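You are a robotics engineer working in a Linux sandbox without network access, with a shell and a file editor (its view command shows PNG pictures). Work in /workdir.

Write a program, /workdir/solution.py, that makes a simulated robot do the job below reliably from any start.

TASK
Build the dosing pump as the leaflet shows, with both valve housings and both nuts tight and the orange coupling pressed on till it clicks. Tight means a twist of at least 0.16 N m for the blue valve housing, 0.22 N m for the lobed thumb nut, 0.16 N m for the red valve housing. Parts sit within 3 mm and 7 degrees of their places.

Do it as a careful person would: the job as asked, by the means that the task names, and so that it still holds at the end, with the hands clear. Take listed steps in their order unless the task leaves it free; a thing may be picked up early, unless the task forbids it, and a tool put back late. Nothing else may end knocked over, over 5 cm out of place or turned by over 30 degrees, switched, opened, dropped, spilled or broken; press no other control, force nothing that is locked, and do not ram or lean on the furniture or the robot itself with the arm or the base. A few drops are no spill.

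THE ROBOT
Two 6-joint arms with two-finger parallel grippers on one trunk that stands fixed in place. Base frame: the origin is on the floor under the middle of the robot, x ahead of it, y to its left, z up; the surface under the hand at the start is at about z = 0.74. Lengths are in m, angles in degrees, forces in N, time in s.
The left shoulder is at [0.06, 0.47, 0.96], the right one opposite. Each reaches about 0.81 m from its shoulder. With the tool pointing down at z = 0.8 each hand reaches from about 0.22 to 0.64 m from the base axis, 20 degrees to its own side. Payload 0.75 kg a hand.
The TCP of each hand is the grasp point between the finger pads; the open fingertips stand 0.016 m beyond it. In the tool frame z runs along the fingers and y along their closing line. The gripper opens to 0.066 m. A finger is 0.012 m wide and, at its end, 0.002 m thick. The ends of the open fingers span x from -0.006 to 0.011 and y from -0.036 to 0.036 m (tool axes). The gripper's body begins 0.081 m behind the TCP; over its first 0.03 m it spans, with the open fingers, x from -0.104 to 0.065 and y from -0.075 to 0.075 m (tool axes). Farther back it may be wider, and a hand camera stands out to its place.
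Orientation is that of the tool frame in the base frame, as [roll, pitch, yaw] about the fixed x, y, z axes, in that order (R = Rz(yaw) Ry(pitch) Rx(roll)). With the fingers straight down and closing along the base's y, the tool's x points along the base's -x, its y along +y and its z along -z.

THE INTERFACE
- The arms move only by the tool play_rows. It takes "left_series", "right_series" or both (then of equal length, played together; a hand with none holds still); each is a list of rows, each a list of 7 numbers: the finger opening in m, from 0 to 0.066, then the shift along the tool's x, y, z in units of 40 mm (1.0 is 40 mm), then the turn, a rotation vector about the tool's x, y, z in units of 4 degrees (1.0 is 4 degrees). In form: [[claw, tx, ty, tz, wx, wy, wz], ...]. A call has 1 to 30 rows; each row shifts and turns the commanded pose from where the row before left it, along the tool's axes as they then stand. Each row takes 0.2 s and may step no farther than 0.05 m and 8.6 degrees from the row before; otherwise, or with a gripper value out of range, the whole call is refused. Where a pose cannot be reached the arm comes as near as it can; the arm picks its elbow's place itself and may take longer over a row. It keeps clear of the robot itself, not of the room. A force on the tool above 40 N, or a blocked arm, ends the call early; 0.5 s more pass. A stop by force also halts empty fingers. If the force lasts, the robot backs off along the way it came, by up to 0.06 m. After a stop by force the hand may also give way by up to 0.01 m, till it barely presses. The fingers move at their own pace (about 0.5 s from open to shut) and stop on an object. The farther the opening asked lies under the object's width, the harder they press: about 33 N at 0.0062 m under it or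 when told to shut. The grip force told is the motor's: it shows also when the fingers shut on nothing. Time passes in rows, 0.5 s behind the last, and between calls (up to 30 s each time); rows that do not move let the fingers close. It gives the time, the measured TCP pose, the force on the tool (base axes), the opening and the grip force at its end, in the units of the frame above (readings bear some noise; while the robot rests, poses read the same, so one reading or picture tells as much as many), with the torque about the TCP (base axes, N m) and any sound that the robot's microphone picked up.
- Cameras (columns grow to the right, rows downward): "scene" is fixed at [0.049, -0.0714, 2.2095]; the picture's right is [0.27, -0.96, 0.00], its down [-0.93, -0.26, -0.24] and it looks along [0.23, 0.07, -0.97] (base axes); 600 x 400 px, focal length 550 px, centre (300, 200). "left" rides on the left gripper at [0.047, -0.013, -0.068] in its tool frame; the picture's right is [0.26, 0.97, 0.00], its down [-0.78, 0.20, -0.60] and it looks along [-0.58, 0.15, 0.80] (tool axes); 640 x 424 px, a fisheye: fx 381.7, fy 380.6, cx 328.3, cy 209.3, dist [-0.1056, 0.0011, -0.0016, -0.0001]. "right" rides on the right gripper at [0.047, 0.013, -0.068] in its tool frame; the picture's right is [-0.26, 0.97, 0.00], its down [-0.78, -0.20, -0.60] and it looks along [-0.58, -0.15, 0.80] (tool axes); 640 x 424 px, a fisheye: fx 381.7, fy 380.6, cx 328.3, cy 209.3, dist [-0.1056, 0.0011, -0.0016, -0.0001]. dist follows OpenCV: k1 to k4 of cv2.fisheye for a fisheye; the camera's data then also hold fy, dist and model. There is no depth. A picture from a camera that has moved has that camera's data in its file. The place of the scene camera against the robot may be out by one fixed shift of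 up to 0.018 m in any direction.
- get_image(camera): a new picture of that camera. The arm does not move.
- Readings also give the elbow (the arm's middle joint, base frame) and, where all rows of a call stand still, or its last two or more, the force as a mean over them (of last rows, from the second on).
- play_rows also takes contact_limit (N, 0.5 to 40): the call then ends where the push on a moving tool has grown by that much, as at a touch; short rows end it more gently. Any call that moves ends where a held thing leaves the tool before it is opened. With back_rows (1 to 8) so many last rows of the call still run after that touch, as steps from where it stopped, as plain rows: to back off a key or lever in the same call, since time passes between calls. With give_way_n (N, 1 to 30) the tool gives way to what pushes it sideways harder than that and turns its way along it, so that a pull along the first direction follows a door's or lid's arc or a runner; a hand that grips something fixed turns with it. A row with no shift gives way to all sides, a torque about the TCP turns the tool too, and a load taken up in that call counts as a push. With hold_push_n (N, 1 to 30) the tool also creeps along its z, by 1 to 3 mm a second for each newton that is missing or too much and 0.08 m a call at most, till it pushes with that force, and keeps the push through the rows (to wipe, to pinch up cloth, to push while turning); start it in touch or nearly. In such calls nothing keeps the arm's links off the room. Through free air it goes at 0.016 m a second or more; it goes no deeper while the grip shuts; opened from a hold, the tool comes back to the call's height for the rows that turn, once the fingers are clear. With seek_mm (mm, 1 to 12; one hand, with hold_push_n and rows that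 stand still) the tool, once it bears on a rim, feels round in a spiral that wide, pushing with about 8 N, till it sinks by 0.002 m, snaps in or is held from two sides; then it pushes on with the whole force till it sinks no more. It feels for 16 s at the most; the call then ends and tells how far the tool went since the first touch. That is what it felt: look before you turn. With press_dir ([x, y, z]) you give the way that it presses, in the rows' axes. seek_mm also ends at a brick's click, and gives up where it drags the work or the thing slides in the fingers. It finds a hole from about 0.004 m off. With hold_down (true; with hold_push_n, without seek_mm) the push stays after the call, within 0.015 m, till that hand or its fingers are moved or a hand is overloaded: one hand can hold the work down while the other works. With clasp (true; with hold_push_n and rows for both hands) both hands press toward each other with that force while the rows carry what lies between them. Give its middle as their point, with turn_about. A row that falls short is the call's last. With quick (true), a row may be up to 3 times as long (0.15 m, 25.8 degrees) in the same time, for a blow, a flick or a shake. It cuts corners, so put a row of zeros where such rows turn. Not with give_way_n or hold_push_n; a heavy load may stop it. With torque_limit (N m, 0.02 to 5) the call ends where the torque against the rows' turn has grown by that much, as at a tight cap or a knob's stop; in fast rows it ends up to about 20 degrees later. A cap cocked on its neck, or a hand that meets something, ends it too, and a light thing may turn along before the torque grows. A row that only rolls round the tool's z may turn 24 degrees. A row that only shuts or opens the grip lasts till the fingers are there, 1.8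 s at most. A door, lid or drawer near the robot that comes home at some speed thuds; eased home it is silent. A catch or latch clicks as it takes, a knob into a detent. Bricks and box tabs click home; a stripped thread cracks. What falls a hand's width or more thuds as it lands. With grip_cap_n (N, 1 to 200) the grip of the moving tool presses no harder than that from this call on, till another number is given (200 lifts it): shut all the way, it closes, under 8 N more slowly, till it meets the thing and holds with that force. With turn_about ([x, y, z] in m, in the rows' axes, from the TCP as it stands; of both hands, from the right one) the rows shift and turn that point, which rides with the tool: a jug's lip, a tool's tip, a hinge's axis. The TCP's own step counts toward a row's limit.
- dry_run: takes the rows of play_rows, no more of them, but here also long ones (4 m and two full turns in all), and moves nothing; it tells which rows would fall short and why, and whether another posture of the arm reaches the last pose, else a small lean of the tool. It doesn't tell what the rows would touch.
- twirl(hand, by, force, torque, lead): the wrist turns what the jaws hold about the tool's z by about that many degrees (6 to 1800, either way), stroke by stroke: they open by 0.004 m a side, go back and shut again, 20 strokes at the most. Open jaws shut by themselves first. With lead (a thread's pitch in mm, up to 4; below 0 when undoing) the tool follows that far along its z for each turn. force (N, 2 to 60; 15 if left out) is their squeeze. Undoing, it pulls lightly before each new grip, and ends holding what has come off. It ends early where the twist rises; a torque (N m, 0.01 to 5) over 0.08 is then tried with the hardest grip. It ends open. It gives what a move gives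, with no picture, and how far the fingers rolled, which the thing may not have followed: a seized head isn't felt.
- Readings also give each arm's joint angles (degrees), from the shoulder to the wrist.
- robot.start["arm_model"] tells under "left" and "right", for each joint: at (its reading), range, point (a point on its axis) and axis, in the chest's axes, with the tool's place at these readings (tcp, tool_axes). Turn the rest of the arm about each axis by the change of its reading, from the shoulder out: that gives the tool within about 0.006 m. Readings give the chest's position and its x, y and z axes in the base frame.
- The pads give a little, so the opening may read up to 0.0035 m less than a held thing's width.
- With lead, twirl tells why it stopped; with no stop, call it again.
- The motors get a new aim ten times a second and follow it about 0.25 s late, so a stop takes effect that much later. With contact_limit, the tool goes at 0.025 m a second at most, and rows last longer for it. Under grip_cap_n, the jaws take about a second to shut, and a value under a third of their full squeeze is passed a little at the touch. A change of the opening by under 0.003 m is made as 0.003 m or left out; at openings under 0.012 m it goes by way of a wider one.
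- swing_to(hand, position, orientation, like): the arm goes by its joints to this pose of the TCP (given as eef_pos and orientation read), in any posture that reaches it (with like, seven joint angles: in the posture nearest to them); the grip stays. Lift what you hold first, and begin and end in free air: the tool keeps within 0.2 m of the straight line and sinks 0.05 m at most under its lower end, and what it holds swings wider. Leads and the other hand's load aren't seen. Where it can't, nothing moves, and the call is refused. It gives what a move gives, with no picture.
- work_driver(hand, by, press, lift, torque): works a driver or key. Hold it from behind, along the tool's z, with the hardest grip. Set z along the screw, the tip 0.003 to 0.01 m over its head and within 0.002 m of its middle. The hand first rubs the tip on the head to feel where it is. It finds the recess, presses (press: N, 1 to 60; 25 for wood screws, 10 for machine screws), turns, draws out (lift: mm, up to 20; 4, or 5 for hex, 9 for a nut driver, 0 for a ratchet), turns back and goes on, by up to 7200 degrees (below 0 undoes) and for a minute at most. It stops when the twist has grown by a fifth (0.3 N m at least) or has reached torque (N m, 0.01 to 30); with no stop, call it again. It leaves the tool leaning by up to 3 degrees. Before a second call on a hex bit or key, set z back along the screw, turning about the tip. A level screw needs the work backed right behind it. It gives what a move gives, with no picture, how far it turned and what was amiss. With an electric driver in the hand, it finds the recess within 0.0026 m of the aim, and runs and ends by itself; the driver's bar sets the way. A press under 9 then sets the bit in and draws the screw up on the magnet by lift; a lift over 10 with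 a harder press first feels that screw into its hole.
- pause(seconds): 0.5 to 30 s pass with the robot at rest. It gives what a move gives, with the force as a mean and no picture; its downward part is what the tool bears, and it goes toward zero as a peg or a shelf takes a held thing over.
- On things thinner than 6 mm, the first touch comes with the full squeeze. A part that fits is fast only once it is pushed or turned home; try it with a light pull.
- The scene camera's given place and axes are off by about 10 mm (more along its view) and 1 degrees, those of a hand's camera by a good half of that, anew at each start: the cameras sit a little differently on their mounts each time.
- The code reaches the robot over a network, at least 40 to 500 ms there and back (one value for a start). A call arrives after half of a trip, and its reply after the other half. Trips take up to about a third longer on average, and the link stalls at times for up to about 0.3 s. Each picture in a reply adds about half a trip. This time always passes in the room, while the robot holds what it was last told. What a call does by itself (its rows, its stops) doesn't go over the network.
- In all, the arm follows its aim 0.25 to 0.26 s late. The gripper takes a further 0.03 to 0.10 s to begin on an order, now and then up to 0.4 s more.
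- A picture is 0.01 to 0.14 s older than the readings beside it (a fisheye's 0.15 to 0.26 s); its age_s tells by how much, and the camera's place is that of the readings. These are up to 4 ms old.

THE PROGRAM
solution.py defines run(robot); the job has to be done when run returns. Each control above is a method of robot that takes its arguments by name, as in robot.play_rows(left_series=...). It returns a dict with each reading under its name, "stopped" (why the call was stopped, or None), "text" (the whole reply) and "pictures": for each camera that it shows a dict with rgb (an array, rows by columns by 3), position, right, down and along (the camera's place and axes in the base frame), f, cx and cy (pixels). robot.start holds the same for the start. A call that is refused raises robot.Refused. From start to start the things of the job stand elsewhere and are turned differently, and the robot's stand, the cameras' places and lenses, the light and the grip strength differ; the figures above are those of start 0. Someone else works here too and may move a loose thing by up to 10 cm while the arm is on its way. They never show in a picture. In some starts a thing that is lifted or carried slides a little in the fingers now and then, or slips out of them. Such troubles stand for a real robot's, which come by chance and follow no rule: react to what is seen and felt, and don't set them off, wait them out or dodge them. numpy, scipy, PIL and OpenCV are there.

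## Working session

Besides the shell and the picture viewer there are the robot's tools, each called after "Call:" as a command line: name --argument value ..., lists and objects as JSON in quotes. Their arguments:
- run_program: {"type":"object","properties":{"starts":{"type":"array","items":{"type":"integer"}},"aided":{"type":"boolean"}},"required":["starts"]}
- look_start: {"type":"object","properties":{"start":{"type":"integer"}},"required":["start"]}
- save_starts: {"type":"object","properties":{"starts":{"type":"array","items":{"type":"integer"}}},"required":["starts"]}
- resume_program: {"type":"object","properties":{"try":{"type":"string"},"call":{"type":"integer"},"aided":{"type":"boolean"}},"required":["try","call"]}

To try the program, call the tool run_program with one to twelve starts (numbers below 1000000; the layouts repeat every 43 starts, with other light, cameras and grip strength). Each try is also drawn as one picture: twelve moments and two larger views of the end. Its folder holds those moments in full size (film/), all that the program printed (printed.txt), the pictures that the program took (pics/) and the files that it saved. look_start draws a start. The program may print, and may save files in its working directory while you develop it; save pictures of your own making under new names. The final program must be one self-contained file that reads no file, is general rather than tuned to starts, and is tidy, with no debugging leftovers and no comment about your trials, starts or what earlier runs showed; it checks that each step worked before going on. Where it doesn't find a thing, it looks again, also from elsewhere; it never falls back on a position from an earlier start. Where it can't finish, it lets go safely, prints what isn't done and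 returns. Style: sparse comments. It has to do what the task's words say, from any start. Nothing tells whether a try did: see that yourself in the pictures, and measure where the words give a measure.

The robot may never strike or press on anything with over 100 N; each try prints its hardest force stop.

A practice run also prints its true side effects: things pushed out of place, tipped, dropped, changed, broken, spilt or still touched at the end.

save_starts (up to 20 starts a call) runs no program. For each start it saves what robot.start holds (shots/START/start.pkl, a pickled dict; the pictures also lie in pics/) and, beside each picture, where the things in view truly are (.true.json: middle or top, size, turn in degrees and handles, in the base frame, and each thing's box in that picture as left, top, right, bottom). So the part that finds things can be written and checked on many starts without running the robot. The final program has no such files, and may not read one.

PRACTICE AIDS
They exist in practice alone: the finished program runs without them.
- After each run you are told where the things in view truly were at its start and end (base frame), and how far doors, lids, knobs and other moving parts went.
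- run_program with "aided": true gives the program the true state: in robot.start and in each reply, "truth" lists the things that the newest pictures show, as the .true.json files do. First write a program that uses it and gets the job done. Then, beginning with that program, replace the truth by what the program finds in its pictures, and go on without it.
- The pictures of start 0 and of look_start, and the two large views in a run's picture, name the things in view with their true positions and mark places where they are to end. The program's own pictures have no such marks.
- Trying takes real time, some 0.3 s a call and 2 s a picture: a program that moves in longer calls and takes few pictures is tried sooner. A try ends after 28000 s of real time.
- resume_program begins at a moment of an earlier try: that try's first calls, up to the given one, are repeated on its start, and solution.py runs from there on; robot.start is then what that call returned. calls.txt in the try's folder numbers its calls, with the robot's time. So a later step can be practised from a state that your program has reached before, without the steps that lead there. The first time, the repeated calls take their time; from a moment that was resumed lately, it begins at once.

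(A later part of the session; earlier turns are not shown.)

View /tmp/a.png

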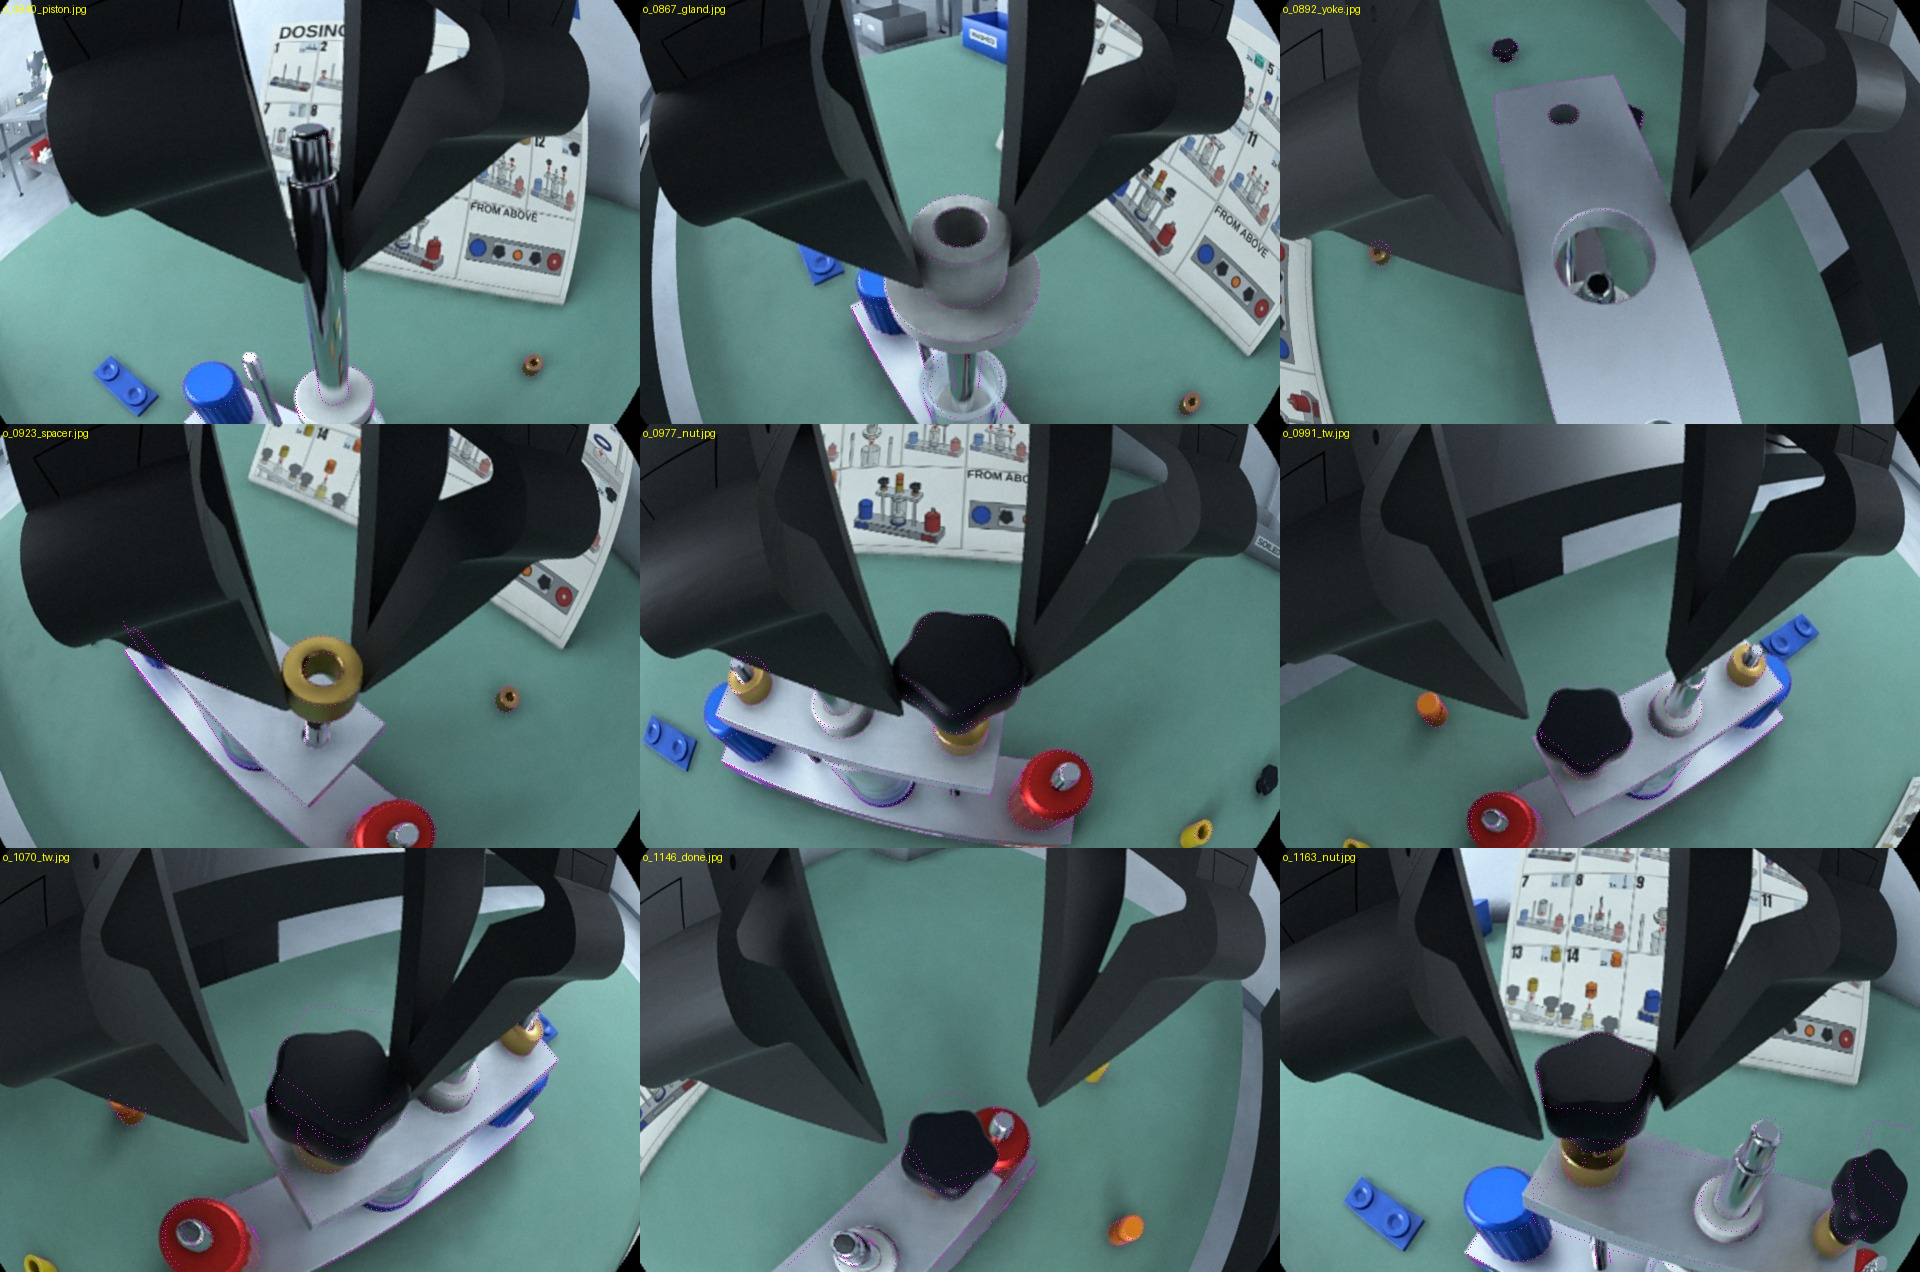

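```bash
cd /workdir; wc -l src/* dev/*; cat src/a_geometry.py src/b_shapes.py
```

```text
   102 src/a_geometry.py
   138 src/b_shapes.py
   192 src/c_vision.py
   267 src/d_arm.py
   212 src/e_find.py
   126 src/f_room.py
   151 src/g_plan.py
   356 src/h_job.py
    47 dev/ba0.py
    34 dev/ba1.py
    34 dev/ba2.py
    27 dev/ba3.py
    59 dev/base.py
     3 dev/build.sh
    16 dev/col.py
    22 dev/exp1.py
    15 dev/exp2.py
    32 dev/exp3.py
    32 dev/exp4.py
    69 dev/exp5.py
    38 dev/exp6.py
    17 dev/exp7.py
    28 dev/fake.py
    53 dev/fit0.py
    28 dev/geo.py
     2 dev/lg.sh
     5 dev/m.py
    14 dev/mont.py
    12 dev/offline.py
    15 dev/plot.py
  1544 dev/sol.py
    50 dev/t_dims.py
    22 dev/t_find.py
    35 dev/t_prof.py
    38 dev/t_shape.py
    12 dev/t_side.py
    35 dev/wrap.py
  3882 total
"""Builds the dosing pump. Lengths are in mm and angles in radians, except in the robot's calls."""
import cv2
import numpy as np
from scipy import ndimage
from scipy.optimize import linear_sum_assignment
from scipy.spatial.transform import Rotation

TABLE = 740.0
DEG = np.pi / 180
UP = np.array([0.0, 0.0, 1.0])


class Trouble(Exception):
    """A step that did not work out."""


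# ---------------------------------------------------------------- geometry

def frame(p=(0, 0, 0), R=np.eye(3)):
    T = np.eye(4)
    T[:3, :3], T[:3, 3] = R, p
    return T


def inv(T):
    return frame(-T[:3, :3].T @ T[:3, 3], T[:3, :3].T)


def apply(T, P):
    return np.asarray(P) @ T[:3, :3].T + T[:3, 3]


def rot_z(a):
    c, s = np.cos(a), np.sin(a)
    return np.array([[c, -s, 0], [s, c, 0], [0, 0, 1]])


def rot_y(a):
    c, s = np.cos(a), np.sin(a)
    return np.array([[c, 0, s], [0, 1, 0], [-s, 0, c]])


def rot(v):
    return cv2.Rodrigues(np.array(v, float))[0]


def rotvec(R):
    return Rotation.from_matrix(R).as_rotvec()


def nudged(T, x):
    """T shifted by x[:3] and turned by x[3:] about its own origin, both in the outer axes."""
    return frame(T[:3, 3] + x[:3], rot(x[3:]) @ T[:3, :3])


def shifted(T, d):
    return frame(T[:3, 3] + d, T[:3, :3])


def swung(T, centre, angle):
    """T turned about the upright through centre."""
    return frame(centre, rot_z(angle)) @ frame(-centre) @ T


def gap(A, B):
    """The nudge that takes A to B."""
    return np.r_[B[:3, 3] - A[:3, 3], rotvec(B[:3, :3] @ A[:3, :3].T)]


def length(v):
    return np.linalg.norm(v, axis=-1)


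def unit(v):
    return v / (length(v)[..., None] + 1e-12)


def cross(a, b):
    return a[..., [1, 2, 0]] * b[..., [2, 0, 1]] - a[..., [2, 0, 1]] * b[..., [1, 2, 0]]


def wrap(a):
    return (a + np.pi) % (2 * np.pi) - np.pi


def lean(T):
    return np.arccos(np.clip(T[2, 2], -1, 1))


def heading(v):
    return np.arctan2(v[1], v[0])


def pointing(azimuth, tilt):
    """Tool axes: fingers down, tilted toward the azimuth, closing level, the camera behind."""
    return rot_z(azimuth) @ rot_y(np.pi - tilt)


def spread(shift, turn):
    return np.r_[np.ones(3) * shift, np.ones(3) * turn * DEG]


# ---------------------------------------------------------------- shapes

def ring(r, y=0.0, lobes=0.0, n=40):
    a = np.arange(n) * 2 * np.pi / n
    r = r + lobes * np.cos(5 * a)
    return np.c_[r * np.cos(a), y + r * np.sin(a)]


def oblong(x, y):
    return np.array([[x, y], [-x, y], [-x, -y], [x, -y]], float)


def at_height(poly, z):
    return np.c_[poly, np.full(len(poly), float(z))]


class Prism:
    def __init__(self, poly, z0, z1, bevel=0.3):
        self.poly, self.z0, self.z1, self.bevel = poly, z0, z1, bevel
        along = unit(np.roll(poly, -1, 0) - poly)
        self.normal = np.c_[along[:, 1], -along[:, 0]]
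        self.offset = (self.normal * poly).sum(1)
        self.outward = unit(self.normal + np.roll(self.normal, 1, 0))
        self.corners = np.vstack([at_height(poly, z0), at_height(poly, z1)])

    def edges(self, eye):
        front = self.normal @ eye[:2] > self.offset
        out = []
        for z, bevel, whole in ((self.z0 + 0.3, 0.3, eye[2] < self.z0), (self.z1 - self.bevel, self.bevel, eye[2] > self.z1)):
            p = at_height(self.poly - bevel * self.outward, z)
            out.append(np.stack([p, np.roll(p, -1, 0)], 1)[front | whole])
        if self.z1 - self.z0 < 4.5:
            return out[1:]
        limb = self.poly[front != np.roll(front, 1)]
        return out + [np.stack([at_height(limb, self.z0 + 1), at_height(limb, self.z1 - 1)], 1)]

    def hides(self, eye, P, margin):
        normal = np.vstack([at_height(self.normal, 0), UP, -UP])
        room = np.r_[self.offset, self.z1, -self.z0] + margin - P @ normal.T
        rate = (eye - P) @ normal.T
        t = room / np.where(abs(rate) < 1e-9, 1e-9, rate)
        return np.where(rate < 0, t, 0).max(1).clip(0) < np.where(rate >= 0, t, 1).min(1).clip(None, 1)


class Shape:
    """Upright prisms, with the rims of holes and other marks as closed lines."""

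    def __init__(self, prisms, marks=(), ball=0.0):
        self.prisms, self.marks, self.ball = prisms, list(marks), ball
        self.corners = np.vstack([p.corners for p in prisms])
        self.height = self.corners[:, 2].max()
        self.radius = length(self.corners[:, :2]).max()
        self.area = cv2.contourArea(cv2.convexHull(np.float32(self.corners @ rot_y(0.5)[:2].T)))

    def edges(self, eye):
        if self.ball:
            d = eye - self.ball * UP
            rim = at_height(ring(self.ball), 0) @ (rot_z(heading(d)) @ rot_y(np.arccos(unit(d)[2]))).T
            rim += self.ball * UP
            return np.stack([rim, np.roll(rim, -1, 0)], 1)
        out = [e for p in self.prisms for e in p.edges(eye)]
        return np.vstack(out + [np.stack([m, np.roll(m, -1, 0)], 1) for m in self.marks])

    def hides(self, eye, P, margin):
        return np.any([p.hides(eye, P, margin) for p in self.prisms], 0)

    def outline(self, eye, step):
        """Points and directions along the edges that show from the eye."""
        P, along = sample(self.edges(eye), step)
        if self.ball:
            return P, along
        seen = ~self.hides(eye, P + 1.5 * unit(eye - P), -0.3)
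        return P[seen], along[seen]


def sample(edges, step):
    d = edges[:, 1] - edges[:, 0]
    size = length(d)
    end = np.cumsum(size)
    s = np.arange(step / 2, end[-1], step)
    i = np.searchsorted(end, s)
    return edges[i, 1] - d[i] * ((end[i] - s) / size[i])[:, None], unit(d[i])


def turned(*steps, bore=0.0):
    """A round shape from its steps (radius, bottom, top, bevel)."""
    prisms = [Prism(ring(r), *rest) for r, *rest in steps]
    return Shape(prisms, [at_height(ring(bore), prisms[-1].z1)] if bore else [])


def label(y):
    return np.array([[-30.1, y + s * 18.3, z] for s, z in ((1, 5.3), (1, 24), (-1, 24), (-1, 5.3))])


PORT_Y, ROD_Y, DECK, PORT_TOP, BOSS_TOP, ROD_TOP = 102.4, 48.1, 27.0, 40.3, 42.0, 149.3

SHAPES = {
    'base': Shape([Prism(oblong(30, 128.3), 3.5, DECK), Prism(ring(16.7), DECK, BOSS_TOP, 1)]
                  + [Prism(ring(15.8, s * PORT_Y), DECK, PORT_TOP, 1) for s in (1, -1)]
                  + [Prism(ring(3.8, s * ROD_Y, n=16), DECK, ROD_TOP, 1) for s in (1, -1)],
                  [at_height(ring(5.5), BOSS_TOP), label(104.8), label(-104.8)]),
    'seat': turned((12.2, 0, 16.2), (8.6, 15.8, 20.4)),
    'ball': Shape([Prism(ring(5), 0, 16), Prism(ring(7.7), 4, 12)], ball=7.9),
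    'cage': turned((12.1, 0, 23.3), bore=4.2),
    'blue': turned((20.9, 0, 44.7), (17.6, 47, 50.4)),
    'red': turned((20.9, 0, 44.7), (17.6, 47, 50.4), (5, 50.4, 68)),
    'seal': turned((22.5, 0, 7.5, 0.4), bore=17.2),
    'barrel': turned((21.5, 0, 74.5), bore=17.7),
    'piston': turned((16.7, 0, 19), (5.8, 19, 119.5), (4.2, 119.5, 131)),
    'gland': turned((16.5, 0, 7.7), (21.8, 7.7, 15.7), (11.8, 15.7, 34.2), bore=6.2),
    'yoke': Shape([Prism(oblong(21.2, 64.2), 0, 10)],
                  [at_height(ring(r, y), 10) for r, y in ((12.4, 0), (4.5, ROD_Y), (4.5, -ROD_Y))]),
    'spacer': turned((10.1, 0, 11.3), bore=4.6),
    'nut': Shape([Prism(ring(8.6), 0, 12.5), Prism(ring(15.3, lobes=1.4), 12.5, 24, 0.5)]),
    'sleeve': turned((11, 0, 22.2), bore=6.4),
    'coupling': turned((11, 0, 12), (6.9, 12, 18.2), (11, 18.2, 26.3, 1)),
}

# A finger in tool axes, with y counted outward from its tip: two convex pieces, and its sharp edges.
FINGER = [np.array([[x, y, z] for z, xs, ys in piece for x in xs for y in ys], float) for piece in (
    ((16, (-1, 10), (0, 1.5)), (-42, (-26, 21), (3, 21))),
    ((-42, (-26, 21), (3, 21)), (-50, (-31, 27), (3.5, 23)), (-62, (-33, 27), (4, 25)), (-80, (-26, 20), (5, 25))))]
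FINGER_EDGES = np.array([[[-1, 0, 16], [-17, 2.2, -20]], [[10, 1.5, 16], [17, 14, -20]], [[-1, 0, 16], [10, 0, 16]]], float)


def on_finger(P, side, opening):
    return (P + [0, opening / 2, 0]) * [1, side, 1]


class Body:
    def __init__(self, kind, pose):
        self.kind, self.pose, self.shape = kind, pose, SHAPES[kind]

    @property
    def middle(self):
        return apply(self.pose, self.shape.height / 2 * UP)
```

```bash
cd /workdir; cat src/c_vision.py
```

```text
# ---------------------------------------------------------------- pictures

def against_mat(rgb):
    """Log redness, blueness and brightness, each relative to the green mat near by."""
    log = np.log(cv2.GaussianBlur(rgb.astype(np.float32), (0, 0), 0.8) + 8)
    full = np.dstack([log[..., 0] - log[..., 1], log[..., 2] - log[..., 1], log[..., 1]])
    small = full[::4, ::4]
    u, v, w = small.transpose(2, 0, 1)
    green = (u < -0.1) & (u > -0.6) & (v < 0.12) & (v > -0.4) & (w > 3.9) & (u + v < -0.2)
    if green.sum() < 50:
        return full - np.float32([-0.3, -0.07, 5.1])
    usual = np.median(small[green], 0)
    mat = cv2.erode(np.float32(green & (length(small[..., :2] - usual[:2]) < 0.07)), np.ones((3, 3)))[..., None]
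    both = np.dstack([small * mat, mat])
    near, far = cv2.GaussianBlur(both, (0, 0), 5), cv2.GaussianBlur(both, (0, 0), 18)
    wide = (far[..., :3] + 1e-3 * usual) / (far[..., 3:] + 1e-3)
    local = (near[..., :3] + 0.02 * wide) / (near[..., 3:] + 0.02)
    return full - cv2.resize(np.float32(local), rgb.shape[1::-1])


def colours(rgb):
    u, v, w = against_mat(rgb).transpose(2, 0, 1)
    warm, dark = (u > 0.15) & (v < -0.2), (w < -0.85) & (abs(u - 0.2) < 0.3) & (abs(v - 0.15) < 0.3)
    return {'mat': (np.hypot(u, v) < 0.075) & (w > -0.85),
            'red': (u > 0.7) & (v > -0.3),
            'orange': warm & (u > 0.65) & (v < -0.3),
            'yellow': warm & (u <= 0.65),
            'blue': (v > 0.36) & (u < 0.08),
            'teal': (u < -0.2) & (abs(v) < 0.2),
            'dark': dark,
            'pale': (u > 0.065) & (u < 0.5) & (v > -0.15) & (v < 0.33) & ~dark}


class View:
    """A hand camera's picture with the readings that go with it."""

    def __init__(self, arm, picture):
        self.arm, self.joints, self.opening = arm, arm.joints, arm.opening
        self.read = camera_frame(picture) @ inv(arm.mount)
        self.f = np.array([picture['f'], picture['fy']])
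        self.centre = np.array([picture['cx'], picture['cy']])
        self.dist = np.r_[np.asarray(picture['dist'])[::-1], 1]
        self.rgb = picture['rgb']
        self.size = np.array(self.rgb.shape[1::-1])
        soft = cv2.GaussianBlur(self.rgb.astype(np.float32), (0, 0), 0.6)
        self.image = soft @ np.float32([[1 / 3, 1.8, 0], [1 / 3, -1.8, -1.8], [1 / 3, 0, 1.8]])
        self.colour = colours(self.rgb)
        self.settle()

    def locate(self):
        self.tool = self.arm.true_pose(self.read, self.joints)
        self.pose = self.tool @ self.arm.camera()
        self.eye = self.pose[:3, 3]

    def settle(self):
        """Takes over the arm's present calibration."""
        self.locate()
        hidden = np.zeros(self.rgb.shape[:2], np.uint8)
        for side in (1, -1):
            for piece in FINGER:
                self.paint(hidden, apply(self.tool, on_finger(piece, side, self.opening)), bent=True)
        grow = 7 if self.arm.calibrated else 41
        self.hidden = cv2.dilate(hidden, np.ones((grow, grow), np.uint8)) > 0
        self.hidden |= ~self.within(np.mgrid[:self.size[0], :self.size[1]].T, 2)

    def project(self, P):
        Q = (P - self.eye) @ self.pose[:3, :3]
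        r = length(Q[..., :2]) + 1e-9
        angle = np.minimum(np.arctan2(r, Q[..., 2]), 1.45)
        return Q[..., :2] * (angle * np.polyval(self.dist, angle ** 2) / r)[..., None] * self.f + self.centre

    def ground(self, uv, z):
        m = (np.asarray(uv, float) - self.centre) / self.f
        angle = bent = length(m) + 1e-9
        for _ in range(8):
            angle = bent / np.polyval(self.dist, angle ** 2)
        ray = np.concatenate([m * (np.sin(angle) / bent)[..., None], np.cos(angle)[..., None]], -1)
        ray = ray @ self.pose[:3, :3].T
        return self.eye + ray * ((z - self.eye[2]) / np.minimum(ray[..., 2], -0.05))[..., None]

    def paint(self, mask, P, origin=(0, 0), bent=False):
        if bent:
            P = (P[:, None, None] + (P[:, None] - P[:, None, None]) * np.linspace(0, 0.5, 3)[:, None]).reshape(-1, 3)
        cv2.fillConvexPoly(mask, cv2.convexHull(np.int32((self.project(P) - origin) * 8)), 1, shift=3)

    def pick(self, mask, uv):
        i = np.clip(np.round(uv).astype(int), 0, self.size - 1)
        return mask[i[..., 1], i[..., 0]]

    def within(self, uv, border=5):
        return ((uv > border) & (uv < self.size - border)).all(-1) & (length((uv - self.centre) / self.f) < 0.88)

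    def scale(self, p):
        """Millimetres per pixel at a point."""
        return length(p - self.eye) / self.f[0]

    def shows(self, P, others=()):
        uv = self.project(P)
        seen = self.within(uv) & ~self.pick(self.hidden, uv)
        for body in others:
            to = body.middle - self.eye
            near = length(cross(unit(P - self.eye), to)) < np.hypot(body.shape.radius, body.shape.height / 2) + 2
            near &= seen
            if near.any():
                back = inv(body.pose)
                eye, Q = apply(back, self.eye), apply(back, P[near])
                seen[near] = ~body.shape.hides(eye, Q + 2.5 * unit(eye - Q), 0.7)
        return seen

    def seek_edges(self, P, along, reach):
        """For each point, the normal of its line in the picture, the nearest edge on it and its strength."""
        uv = self.project(P)
        tangent = unit(self.project(P + 0.1 * along) - uv)
        normal = tangent[:, ::-1] * [1, -1]
        t = np.arange(-reach - 1.5, reach + 1.51, 0.5)
        profile = 0
        for aside in (-0.8, 0, 0.8):
            p = np.float32((uv + aside * tangent)[:, None] + t[:, None] * normal[:, None])
            profile = profile + cv2.remap(self.image, p[..., 0], p[..., 1], cv2.INTER_LINEAR) / 3
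        slope, t = length(profile[:, 4:] - profile[:, :-4]), t[3:-3]
        peak = (slope[:, 1:-1] >= slope[:, :-2]) & (slope[:, 1:-1] > slope[:, 2:])
        worth = np.sqrt(slope[:, 1:-1]) * peak * np.exp(-0.7 * (t / reach) ** 2)
        i, j = np.arange(len(P)), worth.argmax(1)
        a, b, c = slope[i, j], slope[i, j + 1], slope[i, j + 2]
        off = t[j] + np.clip(0.25 * (a - c) / np.minimum(a - 2 * b + c, -1e-6), -0.5, 0.5)
        return normal, uv + off[:, None] * normal, b * peak[i, j]


def camera_frame(picture):
    u, _, v = np.linalg.svd(np.array([picture['right'], picture['down'], picture['along']]).T)
    return frame(np.array(picture['position']) * 1000, u @ v)


class Sight:
    """The edges of one thing as found in one picture."""

    def __init__(self, view, pose, P, along, reach):
        self.view, self.expected = view, len(P)
        self.P, self.normal, self.found = P, P[:, :2], P[:, :2]
        if len(P):
            normal, found, strength = view.seek_edges(apply(pose, P), along @ pose[:3, :3].T, reach)
            good = strength > 7
            self.P, self.normal, self.found = P[good], normal[good], found[good]
        self.weight = np.ones(len(self.P))

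    @classmethod
    def of(cls, view, body, reach, others=()):
        P, along = body.shape.outline(apply(inv(body.pose), view.eye), 3 * view.scale(body.middle))
        seen = view.shows(apply(body.pose, P), [b for b in others if b is not body])
        sight = cls(view, body.pose, P[seen], along[seen], reach)
        sight.share = seen.mean() if len(P) else 0.0
        return sight

    def miss(self, pose):
        return ((self.view.project(apply(pose, self.P)) - self.found) * self.normal).sum(1)

    def reweigh(self, pose, width):
        self.weight = 1 / (1 + (self.miss(pose) / width) ** 2) ** 2

    def support(self, pose):
        return (abs(self.miss(pose)) < 1.0).sum() / max(self.expected, 1)

    def equations(self, pose):
        """Normal equations for a nudge of the thing."""
        P = apply(pose, self.P)
        uv = self.view.project(P + 0.05 * np.vstack([np.zeros(3), np.eye(3)])[:, None])
        slope = ((uv[1:] - uv[0]) * self.normal).sum(-1).T / 0.05
        J = np.hstack([slope, cross(P - pose[:3, 3], slope)])
        weighted = J.T * self.weight
        return weighted @ J, -weighted @ ((uv[0] - self.found) * self.normal).sum(1)


def fit(views, body, doubt, others=(), reaches=(6, 3, 2), hinge=None):
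    """Moves the body onto its edges; doubt says how far it may be off along and about the hinge's axes."""
    start, A = body.pose, np.eye(6)
    if hinge is not None:
        A[:3, 3:] = cross(np.eye(3), hinge[:3, 3] - start[:3, 3]).T
        A = np.kron(np.eye(2), hinge[:3, :3].T) @ A
    prior = A.T @ np.diag(1 / doubt ** 2) @ A
    for reach in reaches:
        sights = [Sight.of(view, body, reach, others) for view in views]
        for width in (reach, reach / 2, reach / 2.5):
            H, b = prior.copy(), prior @ gap(body.pose, start)
            for sight in sights:
                sight.reweigh(body.pose, width)
                dH, db = sight.equations(body.pose)
                trust = 1 / (1 + len(sight.P) / 60)
                H, b = H + trust * dH, b + trust * db
            body.pose = nudged(body.pose, np.linalg.solve(H, b))
    return sights
```

```bash
cd /workdir; cat src/d_arm.py
```

```text
# ---------------------------------------------------------------- arms

UPPER_ARM, FOREARM, HAND = np.array([59.55, 0, 300.0]), 300.0, 200.0
JOINT_LOW = np.array([-170, -95, 20, -150, 12, -168]) * DEG
JOINT_HIGH = np.array([170, 67.5, 165, 150, 122, 168]) * DEG
FRICTION = np.array([0.12, 1.0, 0.4, 0.1, 0.2, 0.15]) * DEG
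STIR = np.array([0.05, 0.1, 0.13, 0.2, 0.15, 0.2]) * DEG
# How far the camera's mount, the joints' zeros and the arm's foot may be off.
ARM_DOUBT = np.r_[spread(7, 0.5), np.array([0.6, 0.6, 0.6, 1.5, 1.5, 3]) * DEG, spread(5, 0.5)]
OPEN = 66.0


class Arm:
    def __init__(self, robot, name):
        self.robot, self.name = robot, name
        self.side = 1 if name == 'left' else -1
        start = robot.start
        self.shoulder = (np.array(start['arm_model'][name]['point'][1]) + start['chest position']) * 1000
        self.error, self.calibrated, self.mount = np.zeros(18), False, None
        self.lag, self.trace = np.zeros(6), []
        self.asked, self.held, self.grasp = OPEN, None, None
        self.note(start)

    def note(self, reply):
        self.reply = reply
        axes = Rotation.from_euler('xyz', reply[self.name + '_orientation'], degrees=True).as_matrix()
        self.read = frame(np.array(reply[self.name + '_eef_pos']) * 1000, axes)
        signs = np.array([-self.side, 1, 1, -self.side, 1, -self.side])
        self.joints = np.array(reply[self.name + '_joint angles'])[[0, 1, 3, 4, 5, 6]] * signs * DEG
        fine = self.motor_joints(self.read)
        if fine is not None and abs(fine - self.joints).max() < 0.3 * DEG:
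            self.joints = fine
        self.opening = reply[self.name + '_grip_width'] * 1000
        self.force, self.moment = np.array(reply[self.name + '_wrist_force']), np.array(reply[self.name + '_moment'])
        return reply

    @property
    def pose(self):
        return self.true_pose(self.read, self.joints)

    @property
    def azimuth(self):
        return wrap(heading(self.pose[:, 1]) - np.pi / 2)

    @property
    def tilt(self):
        return np.pi - lean(self.pose)

    # Kinematics: motor_ is what the readings say, true_ has the calibration applied.

    def chain(self, q):
        turret = rot_z(q[0])
        forearm = turret @ rot_y(q[1] + q[2])
        rolled = forearm @ rot_z(q[3])
        tool = rolled @ rot_y(q[4]) @ rot_z(q[5])
        elbow = self.shoulder + turret @ rot_y(q[1]) @ UPPER_ARM
        wrist = elbow + FOREARM * forearm[:, 2]
        points = np.array([self.shoulder, self.shoulder, elbow, wrist, wrist, wrist])
        axes = np.array([UP, turret[:, 1], turret[:, 1], forearm[:, 2], rolled[:, 1], tool[:, 2]])
        return frame(wrist + HAND * tool[:, 2], tool), points, axes

    def motor_pose(self, q):
        return self.chain(q)[0]

    def motor_joints(self, T):
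        w = T[:3, 3] - HAND * T[:3, 2] - self.shoulder
        upper, kink = length(UPPER_ARM), np.arctan2(UPPER_ARM[0], UPPER_ARM[2])
        c = (w @ w - upper ** 2 - FOREARM ** 2) / (2 * upper * FOREARM)
        if abs(c) > 1:
            return None
        bend = np.arccos(c)
        lift = np.arctan2(length(w[:2]), w[2]) - np.arctan2(FOREARM * np.sin(bend), upper + FOREARM * c)
        M = (rot_z(heading(w)) @ rot_y(lift + bend)).T @ T[:3, :3]
        return np.array([heading(w), lift - kink, bend + kink, heading(M[:, 2]), lean(M), np.arctan2(M[2, 1], -M[2, 0])])

    def jacobian(self, q, point):
        _, points, axes = self.chain(q)
        return np.hstack([cross(axes, point - points), axes]).T

    def foot(self):
        return nudged(frame(self.shoulder), self.error[12:]) @ frame(-self.shoulder)

    def camera(self):
        return nudged(self.mount, self.error[:6])

    def true_at(self, q):
        return self.foot() @ self.motor_pose(q + self.error[6:12])

    def true_pose(self, read, q):
        return self.true_at(q) @ inv(self.motor_pose(q)) @ read

    def camera_slopes(self, view):
        """How the camera of this view moves with each of the errors."""
        error, slopes = self.error, []
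        for step in np.eye(18) * 1e-4:
            self.error = error + step
            slopes.append(gap(view.pose, self.true_pose(view.read, view.joints) @ self.camera()) / 1e-4)
        self.error = error
        return np.array(slopes).T

    def solve(self, T):
        """The joint readings at which the tool truly is at T, or None."""
        q = self.motor_joints(inv(self.foot()) @ T)
        if q is None:
            return None
        q = q - self.error[6:12]
        return q if (q > JOINT_LOW).all() and (q < JOINT_HIGH).all() else None

    # Motion. A joint moves only once its command leads it by its friction; lag is that lead.

    def band(self, q):
        reach = length((self.motor_pose(q)[:3, 3] - self.shoulder)[:2])
        return FRICTION * np.r_[1, np.clip(0.25 + reach / 620, 0.6, 1.25), 1, 1, 1, 1]

    def series(self, poses):
        steps = [inv(A) @ B for A, B in zip(poses, poses[1:])]
        return {self.name + '_series': [
            [self.asked / 1000, *(s[:3, 3] / 40).tolist(), *(rotvec(s[:3, :3]) / DEG / 4).tolist()] for s in steps]}

    def rows(self, poses, **options):
        for i in range(0, len(poses) - 1, 30):
            self.note(self.robot.play_rows(**self.series(poses[i:i + 31]), **options))
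            if self.reply['stopped'] or 'out of reach' in self.reply['text']:
                return False
        return True

    def allows(self, path):
        """Whether the robot would follow these joint readings without meeting itself."""
        path = np.array([self.joints, *path])
        along = np.r_[0, np.cumsum(abs(np.diff(path, axis=0)).max(1) + 1e-6)]
        poses = [self.motor_pose(np.array([np.interp(s, along, q) for q in path.T])) for s in np.linspace(0, along[-1], 31)]
        try:
            return 'fall short' not in self.robot.dry_run(**self.series(poses))['text']
        except self.robot.Refused:
            return False

    def command(self, aims, speed=40.0, rest=0, **options):
        """Takes the command through these joint angles, speed mm a row at the most."""
        last = self.joints + self.lag
        poses = [self.motor_pose(last)]
        for aim in aims:
            count = 1
            while True:
                part = [self.motor_pose(q) for q in np.linspace(last, aim, count + 1)]
                steps = np.array([gap(A, B) for A, B in zip(part, part[1:])])
                excess = max(length(steps[:, :3]).max() / speed, length(steps[:, 3:]).max() / (8.4 * DEG))
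                if excess <= 1:
                    break
                count = int(count * excess) + 1
            poses += part[1:]
            last = aim
        done = self.rows(poses + poses[-1:] * rest, **options)
        self.lag = (last - self.joints) * done
        return done

    def settle_lag(self, before):
        """A joint that has moved since then is led by just its friction."""
        moved, band = self.joints - before, self.band(self.joints)
        stirred = abs(moved) > STIR * np.where(moved * self.lag < 0, 4, 1)
        self.lag = np.where(stirred, np.sign(moved) * band, np.clip(self.lag, -1.3 * band, 1.3 * band))

    def drive(self, path, free=True, **options):
        """Runs through these joint readings."""
        aims, lag, last = [], self.lag, self.joints
        for q in path:
            lag = np.where(abs(q - last) > 0.1 * DEG, np.sign(q - last) * self.band(q), lag)
            aims.append(q + lag)
            last = q
        done = self.command(aims, **options)
        if done and free:
            self.lag = lag
        return done

    def step(self, miss, point, sink):
        """One small move: down by sink with the whole arm, and by miss mostly with the wrist."""
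        care = np.r_[1, 1, 0.5, np.ones(3) * 0.5 / DEG]
        effort = np.array([0.7, 4, 3, 0.2, 0.2, 0.1]) / DEG / (1 + abs(sink))
        A = self.jacobian(self.joints, point) * care[:, None]
        fall = np.linalg.solve(A.T @ A + np.eye(6) * (0.03 / DEG) ** 2, A[2] * care[2] * -sink)
        move = fall + np.linalg.solve(A.T @ A + np.diag(effort ** 2), A.T @ (miss * care))
        if move[1] * fall[1] < 0:
            move[1] = 0
        way = np.sign(np.r_[move[0], fall[1], move[2:]])
        slack = np.maximum(0.7 * self.band(self.joints) - way * self.lag, 0)
        slack *= np.r_[0.5, 1, 0.7, 0.5, 0.5, 0.5] * np.minimum(abs(move) / (0.1 * DEG) + np.eye(6)[1], 1)
        before = self.joints
        done = self.command([self.joints + self.lag + move + way * slack], speed=12)
        self.settle_lag(before)
        return done

    def approach(self, goal, point=(0, 0, 0), within=1.2):
        """Comes down onto the goal in shrinking steps, minding most the point given in the tool's axes."""
        lowest, pushed, waited = np.inf, 0.0, 0
        for _ in range(30):
            here = self.pose
            miss = np.r_[apply(goal, point) - apply(here, point), gap(here, goal)[3:]]
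            aside, above = length(miss[:2]), -miss[2]
            self.trace.append(np.r_[miss[:3], miss[3:] / DEG].round(1))
            astray = aside > within * (1 + waited / 4) or length(miss[3:]) > 2 * DEG
            if above < 0.7 and not astray:
                return True
            if above < lowest - 0.5:
                lowest, pushed = above, 0.0
            if pushed > 7 or aside > 40 or waited > 5:
                break
            sink = min(0.55 * above + 0.5, 30)
            if astray:
                sink = max(min(sink, 0.7 * above - 0.5 * aside), 0.05)
                waited += sink < 1
            pushed += sink
            if not self.step(0.7 * miss * [1, 1, 0, 1, 1, 1], apply(here, point), sink):
                break
        return False

    def rise(self, height):
        top = shifted(self.pose, height * UP)
        for _ in range(10):
            miss = gap(self.pose, top)
            if miss[2] < 4 or not self.step(0.6 * miss * [1, 1, 0, 1, 1, 1], self.pose[:3, 3], -min(miss[2], 35)):
                return

    def swing(self, centre, angle, **options):
        """Turns the tool about the upright through centre."""
        path = [self.solve(swung(self.pose, centre, a)) for a in np.linspace(0, angle, int(abs(angle) / (8 * DEG)) + 2)[1:]]
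        if any(q is None for q in path):
            raise Trouble('a turn is out of reach')
        return self.drive(path, free=self.asked > 0, **options)

    def down(self):
        return (self.pose[:3, :3].T @ -UP).tolist()

    def press(self, force, rows=3, **options):
        """Lets the robot push straight down by feel."""
        before = self.joints
        self.rows([np.eye(4)] * (rows + 1), hold_push_n=force, press_dir=self.down(), **options)
        self.settle_lag(before)
        if 'now the measured one' in self.reply['text']:
            self.lag = np.zeros(6)

    def grip(self, opening, rows=1, **options):
        self.asked = float(np.clip(opening, 0, OPEN))
        before = self.joints
        self.rows([np.eye(4)] * (rows + 1), **options)
        self.lag = self.lag + before - self.joints

    def look(self):
        picture = self.robot.get_image(camera=self.name)['pictures'][self.name]
        if self.mount is None:
            self.mount = inv(self.read) @ camera_frame(picture)
        return View(self, picture)

    def home(self):
        return np.array([self.side * 15, -18, 112, 0, 86, 0]) * DEG

    def survey_poses(self, variant=0):
        """Views over this arm's half of the bench, with the wrist turned many ways."""
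        dx, dy, turn = ((0, 0, 0), (-45, 40, 35), (25, -45, -30))[variant % 3]
        for x, y, z, azimuth, tilt, roll in (
                (250, 520, 975, 20, -12, 0), (430, 520, 975, -35, 0, 15), (500, 330, 975, 10, 12, -15),
                (450, 170, 975, -25, 15, 12), (390, 60, 965, -60, 5, -10), (270, 90, 975, 5, -12, 0),
                (300, 190, 975, -100, -5, 15), (330, 330, 975, -70, -15, -15), (400, 230, 965, 55, -5, 10)):
            axes = pointing(self.side * (azimuth + turn) * DEG, tilt * DEG) @ rot([self.side * roll * DEG, 0, 0])
            T = frame((x + dx, self.side * (y + dy), z), axes)
            if self.solve(T) is not None:
                yield T
```

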